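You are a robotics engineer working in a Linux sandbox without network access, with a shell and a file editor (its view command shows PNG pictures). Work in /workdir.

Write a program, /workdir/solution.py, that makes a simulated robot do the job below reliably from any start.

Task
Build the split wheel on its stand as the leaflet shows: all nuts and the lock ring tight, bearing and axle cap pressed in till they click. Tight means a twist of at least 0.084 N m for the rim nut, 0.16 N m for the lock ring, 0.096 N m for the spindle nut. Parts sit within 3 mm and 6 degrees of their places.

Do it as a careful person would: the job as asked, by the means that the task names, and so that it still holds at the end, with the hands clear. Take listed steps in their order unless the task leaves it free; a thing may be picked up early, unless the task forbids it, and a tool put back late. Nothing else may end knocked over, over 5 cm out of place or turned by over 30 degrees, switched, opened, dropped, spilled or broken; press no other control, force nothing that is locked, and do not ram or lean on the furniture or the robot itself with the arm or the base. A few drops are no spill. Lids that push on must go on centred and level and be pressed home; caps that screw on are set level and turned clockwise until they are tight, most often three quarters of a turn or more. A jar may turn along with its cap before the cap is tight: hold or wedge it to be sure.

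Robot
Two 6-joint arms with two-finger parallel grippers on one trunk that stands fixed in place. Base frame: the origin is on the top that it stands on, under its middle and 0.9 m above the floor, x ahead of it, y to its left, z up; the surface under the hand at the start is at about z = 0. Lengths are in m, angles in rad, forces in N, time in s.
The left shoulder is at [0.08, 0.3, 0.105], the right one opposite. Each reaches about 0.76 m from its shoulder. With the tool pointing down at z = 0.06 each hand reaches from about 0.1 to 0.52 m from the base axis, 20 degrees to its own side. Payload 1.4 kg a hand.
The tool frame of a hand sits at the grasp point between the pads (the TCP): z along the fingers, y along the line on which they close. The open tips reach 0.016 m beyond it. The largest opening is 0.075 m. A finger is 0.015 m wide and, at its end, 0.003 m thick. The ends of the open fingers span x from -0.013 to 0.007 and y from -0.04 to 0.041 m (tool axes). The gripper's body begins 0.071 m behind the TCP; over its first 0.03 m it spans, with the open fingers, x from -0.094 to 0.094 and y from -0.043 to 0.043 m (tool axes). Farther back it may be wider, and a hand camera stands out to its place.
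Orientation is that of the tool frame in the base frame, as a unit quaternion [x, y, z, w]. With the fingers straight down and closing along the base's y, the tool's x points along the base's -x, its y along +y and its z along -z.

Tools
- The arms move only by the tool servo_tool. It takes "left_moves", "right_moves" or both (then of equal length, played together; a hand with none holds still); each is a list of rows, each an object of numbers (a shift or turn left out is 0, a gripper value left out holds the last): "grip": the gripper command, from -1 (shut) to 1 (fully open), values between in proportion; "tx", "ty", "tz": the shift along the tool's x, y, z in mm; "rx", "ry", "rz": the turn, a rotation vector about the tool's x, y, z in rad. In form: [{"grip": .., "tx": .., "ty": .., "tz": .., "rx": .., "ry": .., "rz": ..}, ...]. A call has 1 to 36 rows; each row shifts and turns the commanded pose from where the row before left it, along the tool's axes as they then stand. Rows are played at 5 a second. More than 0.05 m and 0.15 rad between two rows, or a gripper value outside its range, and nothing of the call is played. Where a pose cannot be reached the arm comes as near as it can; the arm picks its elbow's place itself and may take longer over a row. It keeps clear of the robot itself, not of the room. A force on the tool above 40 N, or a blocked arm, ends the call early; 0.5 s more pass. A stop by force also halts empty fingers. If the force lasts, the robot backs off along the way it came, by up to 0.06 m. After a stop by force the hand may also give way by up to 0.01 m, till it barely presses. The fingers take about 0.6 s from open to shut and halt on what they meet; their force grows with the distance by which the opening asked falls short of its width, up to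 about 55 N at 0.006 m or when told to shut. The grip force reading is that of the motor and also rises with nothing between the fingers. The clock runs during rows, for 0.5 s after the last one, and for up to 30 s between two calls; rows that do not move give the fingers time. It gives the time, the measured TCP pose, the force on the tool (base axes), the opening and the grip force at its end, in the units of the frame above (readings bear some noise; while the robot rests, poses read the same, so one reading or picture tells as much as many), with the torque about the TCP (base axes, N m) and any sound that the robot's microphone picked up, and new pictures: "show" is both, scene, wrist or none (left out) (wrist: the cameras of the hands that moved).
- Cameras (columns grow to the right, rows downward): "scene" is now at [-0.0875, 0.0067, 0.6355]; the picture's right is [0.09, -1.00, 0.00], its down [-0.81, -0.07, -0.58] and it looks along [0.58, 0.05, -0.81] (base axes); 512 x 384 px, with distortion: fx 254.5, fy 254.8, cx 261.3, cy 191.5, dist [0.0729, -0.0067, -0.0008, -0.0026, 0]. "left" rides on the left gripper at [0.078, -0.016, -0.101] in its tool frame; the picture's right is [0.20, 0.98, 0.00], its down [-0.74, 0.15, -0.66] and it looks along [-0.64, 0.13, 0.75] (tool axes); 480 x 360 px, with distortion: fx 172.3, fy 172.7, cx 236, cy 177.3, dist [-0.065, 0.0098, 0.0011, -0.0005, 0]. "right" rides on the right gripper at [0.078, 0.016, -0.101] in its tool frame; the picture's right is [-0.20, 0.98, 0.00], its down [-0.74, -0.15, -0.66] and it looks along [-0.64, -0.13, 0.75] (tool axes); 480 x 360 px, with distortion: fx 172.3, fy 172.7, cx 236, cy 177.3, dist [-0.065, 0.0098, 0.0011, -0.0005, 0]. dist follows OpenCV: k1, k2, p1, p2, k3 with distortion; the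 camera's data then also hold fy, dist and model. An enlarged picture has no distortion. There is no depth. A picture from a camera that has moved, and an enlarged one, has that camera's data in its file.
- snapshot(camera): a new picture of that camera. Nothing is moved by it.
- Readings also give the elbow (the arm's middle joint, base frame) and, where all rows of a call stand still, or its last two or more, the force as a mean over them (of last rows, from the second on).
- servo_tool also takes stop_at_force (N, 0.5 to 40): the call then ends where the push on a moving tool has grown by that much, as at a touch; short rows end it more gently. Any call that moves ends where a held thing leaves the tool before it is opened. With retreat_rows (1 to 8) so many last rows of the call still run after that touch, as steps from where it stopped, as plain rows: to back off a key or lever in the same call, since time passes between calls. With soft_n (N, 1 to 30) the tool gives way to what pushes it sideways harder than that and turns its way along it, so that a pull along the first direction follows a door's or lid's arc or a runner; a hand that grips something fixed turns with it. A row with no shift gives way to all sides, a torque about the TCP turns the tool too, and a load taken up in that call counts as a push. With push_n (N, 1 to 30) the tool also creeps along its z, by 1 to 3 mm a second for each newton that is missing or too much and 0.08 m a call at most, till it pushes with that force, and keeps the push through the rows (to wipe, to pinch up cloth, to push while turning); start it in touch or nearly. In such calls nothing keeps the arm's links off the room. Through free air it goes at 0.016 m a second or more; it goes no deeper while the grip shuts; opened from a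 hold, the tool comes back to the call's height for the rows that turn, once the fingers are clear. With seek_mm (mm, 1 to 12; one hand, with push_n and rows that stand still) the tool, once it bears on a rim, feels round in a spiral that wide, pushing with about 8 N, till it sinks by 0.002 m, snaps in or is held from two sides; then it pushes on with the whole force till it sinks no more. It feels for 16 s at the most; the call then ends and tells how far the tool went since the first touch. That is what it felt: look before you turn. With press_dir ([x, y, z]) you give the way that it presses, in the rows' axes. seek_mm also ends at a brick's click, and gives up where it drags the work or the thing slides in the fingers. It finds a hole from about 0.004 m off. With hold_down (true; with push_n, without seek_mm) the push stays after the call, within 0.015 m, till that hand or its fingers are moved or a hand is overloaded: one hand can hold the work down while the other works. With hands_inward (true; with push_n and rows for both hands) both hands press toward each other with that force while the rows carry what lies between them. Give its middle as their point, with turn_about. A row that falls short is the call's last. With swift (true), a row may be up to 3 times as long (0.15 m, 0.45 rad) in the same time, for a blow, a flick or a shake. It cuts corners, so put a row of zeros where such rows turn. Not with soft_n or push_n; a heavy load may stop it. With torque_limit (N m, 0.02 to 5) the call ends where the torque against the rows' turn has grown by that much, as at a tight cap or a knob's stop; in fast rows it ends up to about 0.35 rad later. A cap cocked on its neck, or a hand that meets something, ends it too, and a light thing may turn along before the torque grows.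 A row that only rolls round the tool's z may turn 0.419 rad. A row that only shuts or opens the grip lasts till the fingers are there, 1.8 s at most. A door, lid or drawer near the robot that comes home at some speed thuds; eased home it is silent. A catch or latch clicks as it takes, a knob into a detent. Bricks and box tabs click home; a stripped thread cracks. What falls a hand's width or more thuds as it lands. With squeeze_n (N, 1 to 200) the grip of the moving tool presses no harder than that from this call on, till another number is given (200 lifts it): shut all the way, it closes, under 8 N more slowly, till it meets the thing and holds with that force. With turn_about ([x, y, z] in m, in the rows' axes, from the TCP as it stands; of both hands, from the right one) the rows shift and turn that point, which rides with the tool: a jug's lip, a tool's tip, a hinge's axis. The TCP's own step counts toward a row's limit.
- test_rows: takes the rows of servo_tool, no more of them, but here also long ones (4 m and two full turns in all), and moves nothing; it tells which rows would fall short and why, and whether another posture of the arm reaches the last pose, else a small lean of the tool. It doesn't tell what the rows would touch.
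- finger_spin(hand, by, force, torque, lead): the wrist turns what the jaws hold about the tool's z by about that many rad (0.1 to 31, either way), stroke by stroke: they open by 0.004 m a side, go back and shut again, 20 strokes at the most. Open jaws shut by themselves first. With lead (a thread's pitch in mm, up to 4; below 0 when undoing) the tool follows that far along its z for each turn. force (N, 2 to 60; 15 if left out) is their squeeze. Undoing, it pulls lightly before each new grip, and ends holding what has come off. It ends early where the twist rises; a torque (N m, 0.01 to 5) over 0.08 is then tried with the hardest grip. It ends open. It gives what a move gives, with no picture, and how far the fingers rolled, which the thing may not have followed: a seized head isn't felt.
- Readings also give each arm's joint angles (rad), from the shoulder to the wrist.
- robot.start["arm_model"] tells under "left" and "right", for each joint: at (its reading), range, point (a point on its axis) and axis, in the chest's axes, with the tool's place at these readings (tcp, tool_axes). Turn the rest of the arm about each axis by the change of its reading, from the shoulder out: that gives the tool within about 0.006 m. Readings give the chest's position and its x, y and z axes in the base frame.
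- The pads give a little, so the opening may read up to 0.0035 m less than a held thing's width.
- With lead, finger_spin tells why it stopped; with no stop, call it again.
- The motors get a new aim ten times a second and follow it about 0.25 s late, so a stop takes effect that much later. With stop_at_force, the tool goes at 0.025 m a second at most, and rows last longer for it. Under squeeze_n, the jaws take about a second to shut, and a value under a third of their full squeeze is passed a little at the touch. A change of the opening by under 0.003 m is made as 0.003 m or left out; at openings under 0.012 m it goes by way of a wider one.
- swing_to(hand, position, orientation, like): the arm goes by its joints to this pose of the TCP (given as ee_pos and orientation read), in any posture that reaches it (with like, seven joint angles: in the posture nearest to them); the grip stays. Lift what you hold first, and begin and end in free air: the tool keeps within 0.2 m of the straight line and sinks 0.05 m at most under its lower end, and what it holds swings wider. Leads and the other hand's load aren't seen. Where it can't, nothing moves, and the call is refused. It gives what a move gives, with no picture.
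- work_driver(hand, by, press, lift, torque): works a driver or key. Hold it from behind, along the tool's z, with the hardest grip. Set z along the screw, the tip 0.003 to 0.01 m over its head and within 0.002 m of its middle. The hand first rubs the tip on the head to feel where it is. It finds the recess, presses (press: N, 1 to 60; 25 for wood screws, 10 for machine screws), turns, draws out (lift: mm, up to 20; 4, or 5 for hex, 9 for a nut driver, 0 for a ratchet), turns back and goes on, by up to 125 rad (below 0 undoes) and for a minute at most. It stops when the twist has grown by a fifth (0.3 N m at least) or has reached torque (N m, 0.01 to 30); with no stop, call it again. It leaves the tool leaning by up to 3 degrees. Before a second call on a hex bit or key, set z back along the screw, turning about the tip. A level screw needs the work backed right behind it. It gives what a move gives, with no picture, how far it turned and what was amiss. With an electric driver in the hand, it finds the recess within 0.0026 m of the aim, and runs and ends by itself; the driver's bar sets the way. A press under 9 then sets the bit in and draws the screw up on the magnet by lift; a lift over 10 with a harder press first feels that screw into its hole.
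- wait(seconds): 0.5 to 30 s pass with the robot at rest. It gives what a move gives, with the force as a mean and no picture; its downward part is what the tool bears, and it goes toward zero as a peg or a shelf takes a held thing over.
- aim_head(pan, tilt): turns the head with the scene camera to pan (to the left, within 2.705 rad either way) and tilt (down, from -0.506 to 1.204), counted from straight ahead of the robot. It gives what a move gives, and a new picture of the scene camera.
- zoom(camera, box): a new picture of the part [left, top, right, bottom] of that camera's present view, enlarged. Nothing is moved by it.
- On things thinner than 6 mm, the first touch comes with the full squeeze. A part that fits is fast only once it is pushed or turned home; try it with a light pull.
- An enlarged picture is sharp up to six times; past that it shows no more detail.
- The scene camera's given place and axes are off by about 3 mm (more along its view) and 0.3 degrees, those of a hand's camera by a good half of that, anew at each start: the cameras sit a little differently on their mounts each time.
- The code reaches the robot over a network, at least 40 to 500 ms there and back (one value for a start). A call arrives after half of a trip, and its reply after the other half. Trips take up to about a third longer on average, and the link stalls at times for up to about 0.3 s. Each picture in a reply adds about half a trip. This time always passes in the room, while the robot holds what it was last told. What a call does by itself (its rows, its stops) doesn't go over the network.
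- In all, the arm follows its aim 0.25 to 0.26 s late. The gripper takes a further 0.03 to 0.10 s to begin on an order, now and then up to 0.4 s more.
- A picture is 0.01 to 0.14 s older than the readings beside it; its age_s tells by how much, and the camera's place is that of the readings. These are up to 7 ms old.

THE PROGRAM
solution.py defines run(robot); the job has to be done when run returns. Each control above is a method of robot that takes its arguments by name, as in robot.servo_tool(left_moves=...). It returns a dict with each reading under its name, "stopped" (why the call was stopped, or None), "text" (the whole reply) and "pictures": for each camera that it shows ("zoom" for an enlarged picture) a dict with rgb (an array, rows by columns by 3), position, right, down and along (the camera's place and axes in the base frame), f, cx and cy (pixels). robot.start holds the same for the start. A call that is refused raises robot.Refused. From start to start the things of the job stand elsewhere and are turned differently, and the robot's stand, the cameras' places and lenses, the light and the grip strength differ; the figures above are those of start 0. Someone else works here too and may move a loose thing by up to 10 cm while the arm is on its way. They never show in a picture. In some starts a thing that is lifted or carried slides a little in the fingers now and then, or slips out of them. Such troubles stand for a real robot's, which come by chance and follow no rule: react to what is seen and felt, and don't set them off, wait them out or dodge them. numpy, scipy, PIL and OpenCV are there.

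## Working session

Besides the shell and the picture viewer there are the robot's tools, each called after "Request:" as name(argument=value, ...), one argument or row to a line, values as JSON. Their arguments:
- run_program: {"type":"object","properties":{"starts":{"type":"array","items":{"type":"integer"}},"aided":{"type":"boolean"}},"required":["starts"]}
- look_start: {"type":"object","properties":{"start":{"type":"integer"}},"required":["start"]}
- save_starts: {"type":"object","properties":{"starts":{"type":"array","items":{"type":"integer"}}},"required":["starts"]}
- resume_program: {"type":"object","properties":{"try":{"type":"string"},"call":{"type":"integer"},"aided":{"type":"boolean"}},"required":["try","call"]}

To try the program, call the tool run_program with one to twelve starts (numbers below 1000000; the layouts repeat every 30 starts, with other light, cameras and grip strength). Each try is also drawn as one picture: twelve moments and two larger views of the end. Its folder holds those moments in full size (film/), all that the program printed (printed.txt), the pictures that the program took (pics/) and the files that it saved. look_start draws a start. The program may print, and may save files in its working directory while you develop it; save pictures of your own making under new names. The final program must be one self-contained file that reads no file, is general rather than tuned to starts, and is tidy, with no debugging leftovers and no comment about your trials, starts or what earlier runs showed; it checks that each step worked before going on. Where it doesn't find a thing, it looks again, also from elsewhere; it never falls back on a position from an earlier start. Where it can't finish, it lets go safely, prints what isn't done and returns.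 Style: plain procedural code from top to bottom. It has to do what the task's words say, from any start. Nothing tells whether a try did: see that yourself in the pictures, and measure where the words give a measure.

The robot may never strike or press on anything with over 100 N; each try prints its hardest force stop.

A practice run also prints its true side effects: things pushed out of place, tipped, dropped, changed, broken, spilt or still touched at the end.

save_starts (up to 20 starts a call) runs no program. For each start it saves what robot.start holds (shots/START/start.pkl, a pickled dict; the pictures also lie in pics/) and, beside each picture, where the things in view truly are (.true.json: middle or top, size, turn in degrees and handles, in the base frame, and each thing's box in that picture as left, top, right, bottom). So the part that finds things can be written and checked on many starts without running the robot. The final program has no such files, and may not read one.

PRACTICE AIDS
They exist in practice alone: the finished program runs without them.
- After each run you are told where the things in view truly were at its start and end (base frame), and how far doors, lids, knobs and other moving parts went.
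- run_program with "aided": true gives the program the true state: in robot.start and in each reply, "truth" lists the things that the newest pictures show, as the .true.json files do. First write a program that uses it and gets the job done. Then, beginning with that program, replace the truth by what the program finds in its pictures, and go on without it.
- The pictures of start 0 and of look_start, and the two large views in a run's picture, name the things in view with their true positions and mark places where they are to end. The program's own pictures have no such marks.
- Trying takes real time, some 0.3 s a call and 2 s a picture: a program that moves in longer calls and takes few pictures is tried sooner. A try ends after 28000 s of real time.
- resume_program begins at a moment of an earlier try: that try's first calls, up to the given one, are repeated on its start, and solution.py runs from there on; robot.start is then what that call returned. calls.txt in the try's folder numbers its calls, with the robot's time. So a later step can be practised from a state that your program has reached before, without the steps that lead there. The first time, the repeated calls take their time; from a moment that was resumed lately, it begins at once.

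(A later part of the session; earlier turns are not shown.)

```bash
cd /workdir && awk '/JOB n2/,/RESULT rim nut/' runs/011_start1/log.txt | cut -c1-250 | sed -e 's/q5,7 \[[^]]*\]//' | head -150
```

```text
  76  150.0 JOB n2
  76  150.0 CHECKPOINT rim nut
  76  150.0 =plan_carry rim nut rim nut -> plan left cost 3.0 pitch 0  
  76  150.0 TAKE rim nut plan left cost 3.0 pitch 0
  76  150.0  CALL_UP left
  76  150.0   PARK right
  77  160.2   > l 36  F [-3.1 4.2 -2.3] Tq [0.00 0.03 0.01] w 26.6 gf 0.1 z 98.8   
  78  162.0   > l 6  F [-0.60 0.10 0.10] Tq [-0.03 0.01 0.00] w 26.6 gf 0.0 z 57.7   
  78  162.0  =travel left [360.0 -59.9 49.0] yaw -121 0.027 -> None miss [0.49 -1.3 -1.9 -0.02 0.15 0.19] lag [0.47 -1.3 -1.9] 
  79  162.0  look m=0.88 n=549 dtool [-0.02 -2.3 1.0 -0.22 0.03 -0.03] | rim nut m=0.94 n=86 d [-0.01 0.01 0.01 0.00 0.00 1.7] TRUTH [360.0 -62.0 14.0] t0 y-90.0  
  80  164.5   > l 6  F [1.8 -2.7 1.4] Tq [-0.01 0.00 -0.02] w 26.6 gf 0.1 z 31.0   
  80  164.5  =move left [359.9 -59.9 26.5] yaw -120 -> None miss [0.41 0.91 1.1 -0.15 -0.16 0.33] lag [0.92 -0.40 -0.75] 
  80  164.5  HOME_IN left rim nut (2, 2.5, 1.5)
  81  164.5   look m=0.95 n=230 dtool [-0.40 0.21 -0.45 0.08 0.00 -0.03] | rim nut m=0.95 n=168 d [0.06 0.06 0.04 0.00 0.00 -0.54] TRUTH [360.0 -62.0 14.0] t0 y-90.0  
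  82  167.8    > l 10  F [-0.40 0.80 0.80] Tq [0.05 -0.07 0.05] w 26.6 gf 0.1 z 33.8   
  82  167.8   =move left [360.0 -59.8 26.5] yaw -120 {'run_up': np.True_} -> None miss [-0.50 0.56 -1.1 0.01 0.11 -0.33] lag [0.41 0.09 -1.9] 
  83  167.8   look m=0.94 n=252 dtool [-0.25 -0.56 0.37 -0.01 -0.04 -0.03] | rim nut m=0.95 n=166 d [0.03 0.06 0.02 0.00 0.00 0.30] TRUTH [360.0 -62.0 14.0] t0 y-90.0  
  84  169.2  > l 1 {'squeeze_n': 200} F [-0.10 -0.70 2.1] Tq [-0.02 0.04 0.03] w 12.0 gf 56.4 z 33.7   
  85  171.5   > l 8  F [-1.1 1.7 -1.2] Tq [-0.02 -0.02 0.02] w 12.0 gf 55.8 z 61.9   
  85  171.5  =move left [359.8 -61.2 55.4] yaw -120 0.006 -> None miss [-0.30 1.5 -0.56 0.13 0.23 -0.24] lag [0.60 1.1 -1.4] 
  86  171.5  look m=0.97 n=160 dtool [0.45 0.32 -0.26 -0.03 0.04 0.05] | held m=1.00 n=98 d [0.06 -0.02 0.51 0.12 -0.10 -0.09]  
  86  171.5 =plan_goal left rim nut -> [279.1 129.5 70.0] yaw -165  
  87  180.7  > l 36  F [1.0 0.40 1.1] Tq [0.01 -0.01 -0.01] w 11.9 gf 55.9 z 177.8   
  88  187.8  > l 32  F [0.80 -0.80 -0.80] Tq [-0.01 0.05 0.01] w 11.9 gf 55.6 z 110.3   
  88  187.8 =travel left [279.5 130.8 106.6] yaw 75 -> None miss [1.2 -0.36 0.15 -0.06 -0.25 -0.11] lag [0.83 0.29 -1.2] 
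  88  187.8 LINE_UP left rim nut 0.0158 0.0007
  89  187.8  look m=0.81 n=382 dtool [-0.34 0.39 -0.30 -0.07 -0.11 -0.11] | held m=0.97 n=98 d [0.01 0.00 -0.05 0.04 -0.03 0.03]  
  90  190.6   > l 8  F [0.60 0.00 1.2] Tq [0.00 -0.01 0.01] w 11.9 gf 56.0 z 109.3   
  90  190.6  =move left [279.5 130.8 104.2] yaw 75 {'run_up': np.True_} -> None miss [-0.21 0.45 -0.93 0.08 0.12 0.00] lag [0.64 0.73 -2.1] 
  91  190.6  look m=0.82 n=383 dtool [0.23 0.38 0.48 -0.09 -0.02 0.06] | held m=0.97 n=98 d [-0.01 -0.00 -0.01 -0.05 0.03 -0.06]  
  91  190.6 =line_up  -> None off [0.48 -0.13 17.2 -0.22 -0.11 0.00] TRUTH [279.0 128.0 91.0] t1 y105.0 
  91  190.6 SINK_TO left rim nut 0.0053 0.0037
  92  192.9   > l 5  F [-1.7 1.7 2.0] Tq [0.04 -0.01 -0.03] w 11.9 gf 55.8 z 100.4   
  92  192.9  =move left [279.5 130.8 93.7] yaw 75 0.005 -> None miss [-0.04 -0.54 -3.0 0.39 0.09 -0.01] lag [0.43 0.18 -5.2] 
  93  192.9  look m=0.81 n=369 dtool [0.20 -0.51 -0.14 0.07 0.02 0.06] | held m=0.97 n=87 d [-0.00 0.04 -0.16 0.40 -0.11 0.01]  
  93  192.9 =sink_to  -> True off [0.26 -0.03 8.0 0.08 -0.18 -0.00] TRUTH [278.0 128.0 82.0] t0 y105.0 
  93  192.9 SINK_TO left rim nut 0.001 0.012
  94  194.8   > l 3  F [-0.50 0.80 5.7] Tq [0.13 0.03 0.01] w 12.0 gf 55.9 z 100.2   
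  94  194.8  =move left [279.5 130.9 89.5] yaw 75 0.005 -> None miss [-0.41 -0.14 -6.8 0.44 0.26 -0.08] lag [0.04 0.55 -9.0] 
  95  194.8  look m=0.83 n=373 dtool [-0.24 -0.07 0.09 0.10 0.02 -0.10] | held m=0.99 n=87 d [0.03 0.02 -0.01 0.27 -0.08 -0.01]  
  95  194.8 =sink_to  -> True off [0.28 -0.03 7.8 -0.07 -0.31 0.00] TRUTH [278.0 128.0 82.0] t0 y105.0 
  95  194.8 REST 7.840953896066511
  96  197.9  > l 8 {'swift': False, 'torque_limit': 0.3} F [0.70 -2.6 3.9] Tq [0.19 0.08 0.04] w 12.0 gf 55.9 z 97.6   
  96  197.9 =swing left [279.7 130.9 94.9] yaw 75 rim nut -1.047 0.14 {'torque_limit': 0.3} -> None yaw 15.9 lag [0.09 -0.41 -3.6 0.39 -0.14 -0.51] 
  96  197.9 off [0.47 0.71 7.6 -0.82 0.10 0.00] TRUTH [278.0 128.0 82.0] t0 y105.0
  96  197.9 LET_GO left placed [279.1 129.5 77.8] yaw 136
  97  199.2   > l 3  F [-1.0 0.40 0.70] Tq [0.00 -0.01 0.01] w 20.0 gf 0.1 z 96.4   
  97  199.2  =move left [281.0 130.9 96.1] yaw 16 {'opening': 0.02} -> None miss [0.55 0.09 1.1 -0.07 -0.36 0.22] lag [0.56 0.12 1.2] 
  97  199.2  WITHDRAW left
  98  201.2    > l 6  F [0.20 -1.3 -0.50] Tq [0.00 0.00 0.03] w 20.0 gf 0.0 z 119.5   
  98  201.2   =move left [280.5 130.8 119.0] yaw 16 -> None miss [0.22 0.32 0.94 0.02 -0.11 0.12] lag [0.22 0.35 0.96] 
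  99  201.2 look m=0.84 n=413 dtool [0.32 -0.15 -0.60 -0.13 -0.04 0.03] | rim nut m=0.94 n=139 d [-0.06 -0.10 0.26 -0.07 0.06 -0.29] TRUTH [278.0 128.0 82.0] t0 y46.0  
  99  201.2 SCREW_DOWN left rim nut rim nut
  99  201.2  =plan_strokes left rim nut rim nut -> strokes [16.0 45.0 -135.0]  
 100  205.1   > l 7  F [0.60 0.20 1.1] Tq [0.01 -0.01 0.02] w 25.1 gf 0.0 z 117.1   
 100  205.1  =travel left [275.6 128.5 112.4] yaw 15 0.025 -> None miss [-0.56 -0.57 -0.83 0.05 -0.11 0.03] lag [-0.60 -0.64 -0.82] 
 100  205.1  HOME_IN left rim nut (1.5, 1.5, 1.5)
 101  205.1   look m=0.86 n=457 dtool [0.22 -0.06 -0.29 -0.04 0.10 0.11] | rim nut m=0.96 n=142 d [0.01 0.06 -0.47 0.04 0.04 -0.53] TRUTH [278.0 128.0 82.0] t0 y46.0  
 102  207.4    > l 5  F [1.6 -0.90 1.9] Tq [0.03 0.05 0.01] w 25.1 gf 0.0 z 102.8   
 102  207.4   =move left [275.6 128.6 98.4] yaw 15 {'run_up': np.False_} -> None miss [1.2 1.2 -0.23 -0.13 -0.23 -0.04] lag [0.56 0.66 -1.0] 
 103  207.4   look m=0.82 n=405 dtool [0.25 0.03 -0.97 0.04 -0.03 -0.07] | rim nut m=0.90 n=155 d [0.00 -0.04 -0.03 0.17 0.03 0.28] TRUTH [278.0 128.0 82.0] t0 y46.0  
 104  211.0   > l 12 {'swift': True, 'torque_limit': 0.18, 'squeeze_n': 30} F [0.30 0.00 -0.20] Tq [0.00 0.00 -0.01] w 12.0 gf 30.1 z 100.7   
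 104  211.0  =swing left [275.6 128.5 98.4] yaw 15 rim nut -2.622 0.35 0 {'torque_limit': 0.18, 'squeeze_n': 30} -> None yaw -135.0 lag [-2.0 -0.67 0.05 -0.32 0.63 -0.04] 
 105  214.6   > l 13 {'swift': True} F [-1.2 -0.40 -0.30] Tq [-0.02 0.00 -0.07] w 25.1 gf 0.1 z 101.6   
 105  214.6  =swing left [281.6 132.0 97.9] yaw -135 rim nut 3.147 0.35 0.025 -> None yaw 45.4 lag [0.80 -2.4 -0.16 0.13 -0.18 -0.02] 
 105  214.6  HOME_IN left rim nut (1.5, 1.5, 1.5)
 106  214.6   look m=0.87 n=403 dtool [-0.79 -0.47 0.61 -0.08 0.12 -0.05] | rim nut m=0.94 n=156 d [0.02 -0.01 0.15 0.22 -0.08 0.29] TRUTH [278.0 128.0 82.0] t0 y-105.0  
 107  217.3    > l 8  F [0.70 -1.4 0.80] Tq [-0.04 0.00 -0.04] w 25.1 gf 0.1 z 102.8   
 107  217.3   =move left [276.5 126.9 98.0] yaw 46 {'run_up': np.True_} -> None miss [-0.09 1.8 -1.0 -0.37 0.58 0.05] lag [0.79 -0.54 -1.2] 
 108  217.3   look m=0.86 n=398 dtool [-0.07 0.25 -0.27 -0.02 0.07 0.02] | rim nut m=0.95 n=153 d [0.02 -0.04 -0.05 0.02 -0.09 -0.04] TRUTH [278.0 128.0 82.0] t0 y-105.0  
 109  221.4   > l 14 {'swift': True, 'torque_limit': 0.18, 'squeeze_n': 30} F [-0.40 -0.20 0.20] Tq [0.04 0.04 0.00] w 12.0 gf 28.6 z 101.0   
 109  221.4  =swing left [276.6 126.8 98.0] yaw 46 rim nut -3.151 0.35 0 {'torque_limit': 0.18, 'squeeze_n': 30} -> None yaw -134.9 lag [-0.50 -2.1 -0.57 -0.70 0.49 -0.22] 
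 110  224.7   > l 13 {'swift': True} F [0.80 -1.4 0.50] Tq [-0.03 0.04 0.00] w 25.1 gf 0.0 z 100.9   
 110  224.7  =swing left [281.6 131.9 97.4] yaw -135 rim nut 3.141 0.35 0.025 -> None yaw 45.0 lag [0.86 -1.5 0.31 -0.06 -0.20 0.09] 
 110  224.7  HOME_IN left rim nut (1.5, 1.5, 1.5)
 111  224.7   look m=0.85 n=396 dtool [0.21 0.70 0.36 0.05 -0.03 0.00] | rim nut m=0.97 n=156 d [0.00 -0.02 0.09 0.08 -0.03 0.19] TRUTH [279.0 128.0 81.0] t0 y75.0  
 112  228.8   > l 13 {'swift': True, 'torque_limit': 0.18, 'squeeze_n': 30} F [0.40 0.00 1.6] Tq [0.02 -0.08 0.01] w 12.0 gf 30.2 z 100.6   
 112  228.8  =swing left [276.6 126.8 97.5] yaw 45 rim nut -3.147 0.35 0 {'torque_limit': 0.18, 'squeeze_n': 30} -> None yaw -134.9 lag [-0.79 -2.2 -1.1 -0.38 0.20 -0.21] 
 113  232.2   > l 13 {'swift': True} F [-1.1 1.8 -2.1] Tq [-0.02 0.02 -0.01] w 25.1 gf 0.0 z 100.9   
 113  232.2  =swing left [281.6 131.9 96.8] yaw -135 rim nut 3.147 0.35 0.025 -> None yaw 45.1 lag [1.4 0.12 -0.59 0.03 -0.21 0.32] 
 113  232.2  HOME_IN left rim nut (1.5, 1.5, 1.5)
 114  232.2   look m=0.85 n=391 dtool [0.38 0.16 0.07 -0.08 -0.02 0.02] | rim nut m=0.96 n=153 d [0.00 -0.01 -0.10 0.10 -0.01 -0.27] TRUTH [279.0 127.0 80.0] t0 y-105.0  
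 115  236.1   > l 13 {'swift': True, 'torque_limit': 0.18, 'squeeze_n': 30} F [0.50 1.6 1.4] Tq [0.06 0.08 0.02] w 12.0 gf 30.3 z 100.0   
 115  236.1  =swing left [276.6 126.8 96.7] yaw 45 rim nut -3.145 0.35 0 {'torque_limit': 0.18, 'squeeze_n': 30} -> None yaw -135.1 lag [-1.0 -2.7 -1.3 -0.49 0.79 -0.03] 
 116  239.4   > l 13 {'swift': True} F [-0.30 1.0 -0.80] Tq [0.03 -0.04 -0.03] w 25.1 gf 0.0 z 98.8   
 116  239.4  =swing left [281.6 131.9 96.1] yaw -135 rim nut 3.142 0.35 0.025 -> None yaw 45.0 lag [1.9 -0.23 0.70 0.11 -0.21 -0.06] 
 116  239.4  HOME_IN left rim nut (1.5, 1.5, 1.5)
 117  239.4   look m=0.85 n=386 dtool [-0.18 0.43 0.02 -0.03 0.03 0.04] | rim nut m=0.98 n=155 d [-0.01 -0.03 0.08 0.07 0.02 0.38] TRUTH [279.0 127.0 80.0] t0 y75.0  
 118  242.3    > l 8  F [-0.20 0.70 0.20] Tq [0.03 0.00 -0.02] w 25.1 gf 0.1 z 101.4   
 118  242.3   =move left [276.5 126.8 96.2] yaw 45 {'run_up': np.True_} -> None miss [-0.98 -0.15 -1.7 -0.65 0.33 0.13] lag [0.91 -0.33 -0.95] 
 119  242.3   look m=0.86 n=386 dtool [-0.48 -0.60 0.08 -0.03 0.03 0.01] | rim nut m=0.97 n=153 d [-0.00 0.03 -0.02 -0.08 -0.00 0.14] TRUTH [279.0 127.0 80.0] t0 y75.0  
 120  245.1    > l 8  F [-0.10 0.30 -0.80] Tq [0.02 0.00 0.01] w 25.1 gf 0.0 z 99.2   
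 120  245.1   =move left [276.6 126.8 96.2] yaw 45 {'run_up': np.True_} -> None miss [-0.66 -2.0 0.41 0.20 -0.29 -0.06] lag [0.13 -2.5 -0.49] 
 121  245.1   look m=0.86 n=387 dtool [0.04 -0.35 -0.26 0.01 -0.05 0.00] | rim nut m=0.96 n=156 d [0.05 0.04 -0.02 -0.09 0.01 0.14] TRUTH [279.0 127.0 80.0] t0 y75.0  
 122  249.2   > l 14 {'swift': True, 'torque_limit': 0.18, 'squeeze_n': 30} F [0.60 0.30 1.8] Tq [0.01 0.09 0.04] w 12.2 gf 28.1 z 98.1   
 122  249.2  =swing left [276.6 126.9 96.1] yaw 46 rim nut -3.153 0.35 0 {'torque_limit': 0.18, 'squeeze_n': 30} -> None yaw -135.0 lag [1.1 -0.53 -0.40 -0.04 0.17 0.03] 
 123  252.8   > l 13 {'swift': True} F [0.00 -1.0 0.00] Tq [-0.06 0.01 0.01] w 25.2 gf 0.1 z 98.2   
 123  252.8  =swing left [281.6 132.0 95.5] yaw -135 rim nut 3.143 0.35 0.025 -> None yaw 44.9 lag [0.26 -0.60 0.12 -0.01 -0.00 0.27] 
 123  252.8  HOME_IN left rim nut (1.5, 1.5, 1.5)
 124  252.8   look m=0.86 n=384 dtool [0.26 0.20 0.01 0.06 0.05 -0.05] | rim nut m=0.95 n=156 d [-0.02 0.01 0.07 0.09 -0.07 0.37] TRUTH [279.0 127.0 79.0] t0 y-105.0  
 125  256.8   > l 14 {'swift': True, 'torque_limit': 0.18, 'squeeze_n': 30} F [-1.4 0.90 1.0] Tq [0.05 0.05 0.01] w 12.2 gf 29.2 z 97.8   
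 125  256.8  =swing left [276.6 126.9 95.6] yaw 45 rim nut -3.15 0.35 0 {'torque_limit': 0.18, 'squeeze_n': 30} -> None yaw -134.8 lag [0.84 -1.2 -0.64 -0.11 0.09 -0.18] 
 126  260.4   > l 14 {'swift': True} F [-0.60 0.60 -1.0] Tq [-0.02 0.03 -0.01] w 25.2 gf 0.1 z 97.1   
 126  260.4  =swing left [281.6 132.0 95.0] yaw -135 rim nut 3.153 0.35 0.025 -> None yaw 45.8 lag [-0.06 -1.3 0.66 -0.20 -0.03 0.09] 
 126  260.4  HOME_IN left rim nut (1.5, 1.5, 1.5)
 127  260.4   look m=0.87 n=383 dtool [0.11 0.12 0.17 -0.01 -0.01 0.02] | rim nut m=0.96 n=156 d [0.00 0.01 -0.10 0.00 0.01 -0.17] TRUTH [279.0 128.0 79.0] t0 y75.0  
 128  263.5    > l 9  F [-0.10 0.10 0.00] Tq [0.02 0.00 -0.01] w 25.2 gf 0.2 z 100.9   
 128  263.5   =move left [276.6 126.9 94.9] yaw 46 {'run_up': np.True_} -> None miss [-0.10 1.5 -2.4 -0.01 0.38 -0.04] lag [-0.14 0.28 -1.8] 
 129  263.5   look m=0.86 n=384 dtool [-0.27 -0.30 -0.02 0.04 0.01 -0.03] | rim nut m=0.96 n=153 d [0.00 0.03 0.02 0.03 -0.02 -0.18] TRUTH [279.0 128.0 79.0] t0 y75.0  
 130  266.4    > l 8  F [0.60 -0.90 0.80] Tq [0.00 0.00 0.02] w 25.2 gf 0.1 z 98.0   
 130  266.4   =move left [276.6 126.9 94.9] yaw 46 {'run_up': np.True_} -> None miss [-0.56 -0.20 0.39 -0.11 -0.08 -0.11] lag [-0.74 0.05 -1.4] 
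 131  266.4   look m=0.85 n=384 dtool [0.06 -0.21 -0.03 0.03 0.02 -0.02] | rim nut m=0.96 n=156 d [0.03 0.01 0.02 -0.01 -0.01 0.12] TRUTH [279.0 128.0 79.0] t0 y75.0  
 132  270.5   > l 14 {'swift': True, 'torque_limit': 0.18, 'squeeze_n': 30} F [0.80 -0.50 0.10] Tq [0.07 0.04 0.02] w 12.0 gf 29.8 z 96.1   
 132  270.5  =swing left [276.6 126.9 94.9] yaw 46 rim nut -3.153 0.35 0 {'torque_limit': 0.18, 'squeeze_n': 30} -> None yaw -134.8 lag [-0.76 -0.10 -0.67 -0.07 0.14 -0.11] 
 133  273.9   > l 13 {'swift': True} F [-1.4 1.0 -0.90] Tq [-0.03 -0.01 0.00] w 25.1 gf 0.1 z 94.9   
 133  273.9  =swing left [281.7 132.0 94.3] yaw -135 rim nut 3.142 0.35 0.025 -> None yaw 45.2 lag [0.10 -0.08 1.2 -0.09 -0.21 0.01] 
 133  273.9  HOME_IN left rim nut (1.5, 1.5, 1.5)
 134  273.9   look m=0.85 n=374 dtool [0.34 0.91 0.02 -0.08 -0.02 0.09] | rim nut m=0.94 n=156 d [-0.04 0.01 -0.08 0.00 0.01 0.27] TRUTH [279.0 127.0 78.0] t0 y-105.0  
 135  277.0    > l 9  F [-0.20 -0.70 -0.10] Tq [0.07 0.01 -0.02] w 25.1 gf 0.1 z 99.5   
 135  277.0   =move left [276.6 126.9 94.2] yaw 45 {'run_up': np.True_} -> None miss [0.12 0.76 -1.7 -0.26 0.20 0.29] lag [0.25 0.75 -0.55] 
 136  277.0   look m=0.83 n=382 dtool [-0.50 -0.77 -0.02 0.08 0.02 -0.07] | rim nut m=0.92 n=153 d [0.05 0.00 0.18 0.00 0.05 0.10] TRUTH [279.0 127.0 78.0] t0 y-105.0  
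 137  279.8    > l 8  F [0.30 -0.50 1.1] Tq [0.00 -0.01 0.02] w 25.1 gf 0.1 z 98.3   
 137  279.8   =move left [276.6 126.9 94.4] yaw 46 {'run_up': np.True_} -> None miss [-0.25 -0.27 -0.30 -0.17 0.29 -0.17] lag [-0.00 0.50 -0.87] 
 138  279.8   look m=0.84 n=386 dtool [-0.17 -0.02 0.02 -0.11 0.02 0.05] | rim nut m=0.94 n=156 d [-0.01 0.01 -0.24 -0.03 -0.02 0.13] TRUTH [279.0 127.0 78.0] t0 y-105.0  
 139  284.0   > l 14 {'swift': True, 'torque_limit': 0.18, 'squeeze_n': 30} F [0.30 0.10 1.1] Tq [0.00 0.05 0.02] w 12.2 gf 29.9 z 97.0   
 139  284.0  =swing left [276.6 126.9 94.1] yaw 46 rim nut -3.154 0.35 0 {'torque_limit': 0.18, 'squeeze_n': 30} -> None yaw -134.7 lag [0.53 1.0 -1.1 0.23 0.19 0.03] 
 140  287.3   > l 13 {'swift': True} F [-0.60 0.60 -1.2] Tq [-0.03 0.02 -0.02] w 25.2 gf 0.1 z 95.3   
 140  287.3  =swing left [281.6 132.1 93.5] yaw -135 rim nut 3.14 0.35 0.025 -> None yaw 45.2 lag [0.55 -0.68 1.2 0.08 0.12 0.27] 
 140  287.3  HOME_IN left rim nut (1.5, 1.5, 1.5)
 141  287.3   look m=0.87 n=375 dtool [0.61 0.51 0.10 0.07 0.02 -0.01] | rim nut m=0.94 n=156 d [-0.05 -0.02 0.08 -0.04 -0.07 0.43] TRUTH [279.0 127.0 77.0] t0 y75.0  
 142  290.3    > l 9  F [-0.60 -0.70 0.70] Tq [0.03 0.03 -0.01] w 25.2 gf 0.1 z 99.8   
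 142  290.3   =move left [276.6 126.9 93.6] yaw 46 {'run_up': np.True_} -> None miss [-0.87 1.2 -2.8 -0.28 -0.06 -0.06] lag [-0.35 0.52 -1.5] 
 143  290.3   look m=0.85 n=382 dtool [-0.40 -0.48 -0.01 -0.00 -0.01 -0.05] | rim nut m=0.97 n=153 d [0.04 -0.03 0.20 -0.00 0.10 0.14] TRUTH [279.0 127.0 77.0] t0 y75.0  
 144  293.1    > l 8  F [0.00 0.40 -0.20] Tq [0.04 -0.02 -0.02] w 25.2 gf 0.1 z 97.2   
 144  293.1   =move left [276.6 126.9 93.8] yaw 46 {'run_up': np.True_} -> None miss [0.44 0.53 0.04 -0.16 0.00 0.03] lag [0.12 1.1 -1.4] 
 145  293.1   look m=0.85 n=379 dtool [0.06 0.16 -0.01 -0.02 -0.00 0.01] | rim nut m=0.95 n=155 d [0.02 -0.02 -0.06 -0.01 0.06 -0.10] TRUTH [279.0 127.0 77.0] t0 y75.0  
 146  297.3   > l 14 {'swift': True, 'torque_limit': 0.18, 'squeeze_n': 30} F [-0.20 0.50 -1.0] Tq [-0.02 -0.06 0.02] w 12.2 gf 27.7 z 95.1   
 146  297.3  =swing left [276.6 126.9 93.7] yaw 46 rim nut -3.153 0.35 0 {'torque_limit': 0.18, 'squeeze_n': 30} -> None yaw -134.6 lag [-1.4 -0.05 -0.64 -0.51 0.19 -0.26] 
 147  300.6   > l 13 {'swift': True} F [-1.3 1.7 -1.9] Tq [0.00 -0.05 -0.04] w 25.2 gf 0.0 z 95.9   
 147  300.6  =swing left [281.6 132.0 93.1] yaw -135 rim nut 3.14 0.35 0.025 -> None yaw 45.6 lag [-0.25 -0.26 -0.78 -0.28 -0.09 -0.07] 
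 147  300.6  HOME_IN left rim nut (1.5, 1.5, 1.5)
 148  300.6   look m=0.85 n=372 dtool [0.07 0.00 0.02 -0.03 -0.02 -0.01] | rim nut m=0.94 n=156 d [-0.04 -0.00 -0.06 0.04 0.07 0.45] TRUTH [279.0 127.0 77.0] t0 y-105.0  
 149  304.8   > l 14 {'swift': True, 'torque_limit': 0.18, 'squeeze_n': 30} F [0.70 0.80 1.0] Tq [0.01 0.08 0.00] w 12.2 gf 29.3 z 94.6   
 149  304.8  =swing left [276.6 126.9 93.0] yaw 46 rim nut -3.156 0.35 0 {'torque_limit': 0.18, 'squeeze_n': 30} -> None yaw -135.0 lag [-0.32 0.95 -0.86 0.21 0.16 0.18] 
 150  308.2   > l 13 {'swift': True} F [-0.30 0.90 -1.4] Tq [0.01 0.04 -0.01] w 25.2 gf 0.0 z 94.5   
 150  308.2  =swing left [281.6 132.0 92.4] yaw -135 rim nut 3.145 0.35 0.025 -> None yaw 45.2 lag [0.10 -2.2 -0.10 -0.25 -0.21 0.20] 
 150  308.2  HOME_IN left rim nut (1.5, 1.5, 1.5)
 151  308.2   look m=0.85 n=364 dtool [0.23 0.32 -0.10 -0.01 0.02 0.04] | rim nut m=0.92 n=156 d [-0.05 -0.01 0.12 -0.00 -0.03 0.25] TRUTH [279.0 127.0 76.0] t0 y75.0  
 152  311.2    > l 9  F [0.10 -0.70 1.2] Tq [0.02 -0.02 -0.04] w 25.2 gf 0.0 z 96.0   
 152  311.2   =move left [276.5 126.9 92.5] yaw 45 {'run_up': np.True_} -> None miss [-0.55 2.1 0.18 -0.18 0.36 -0.03] lag [-0.41 0.06 0.04] 
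```

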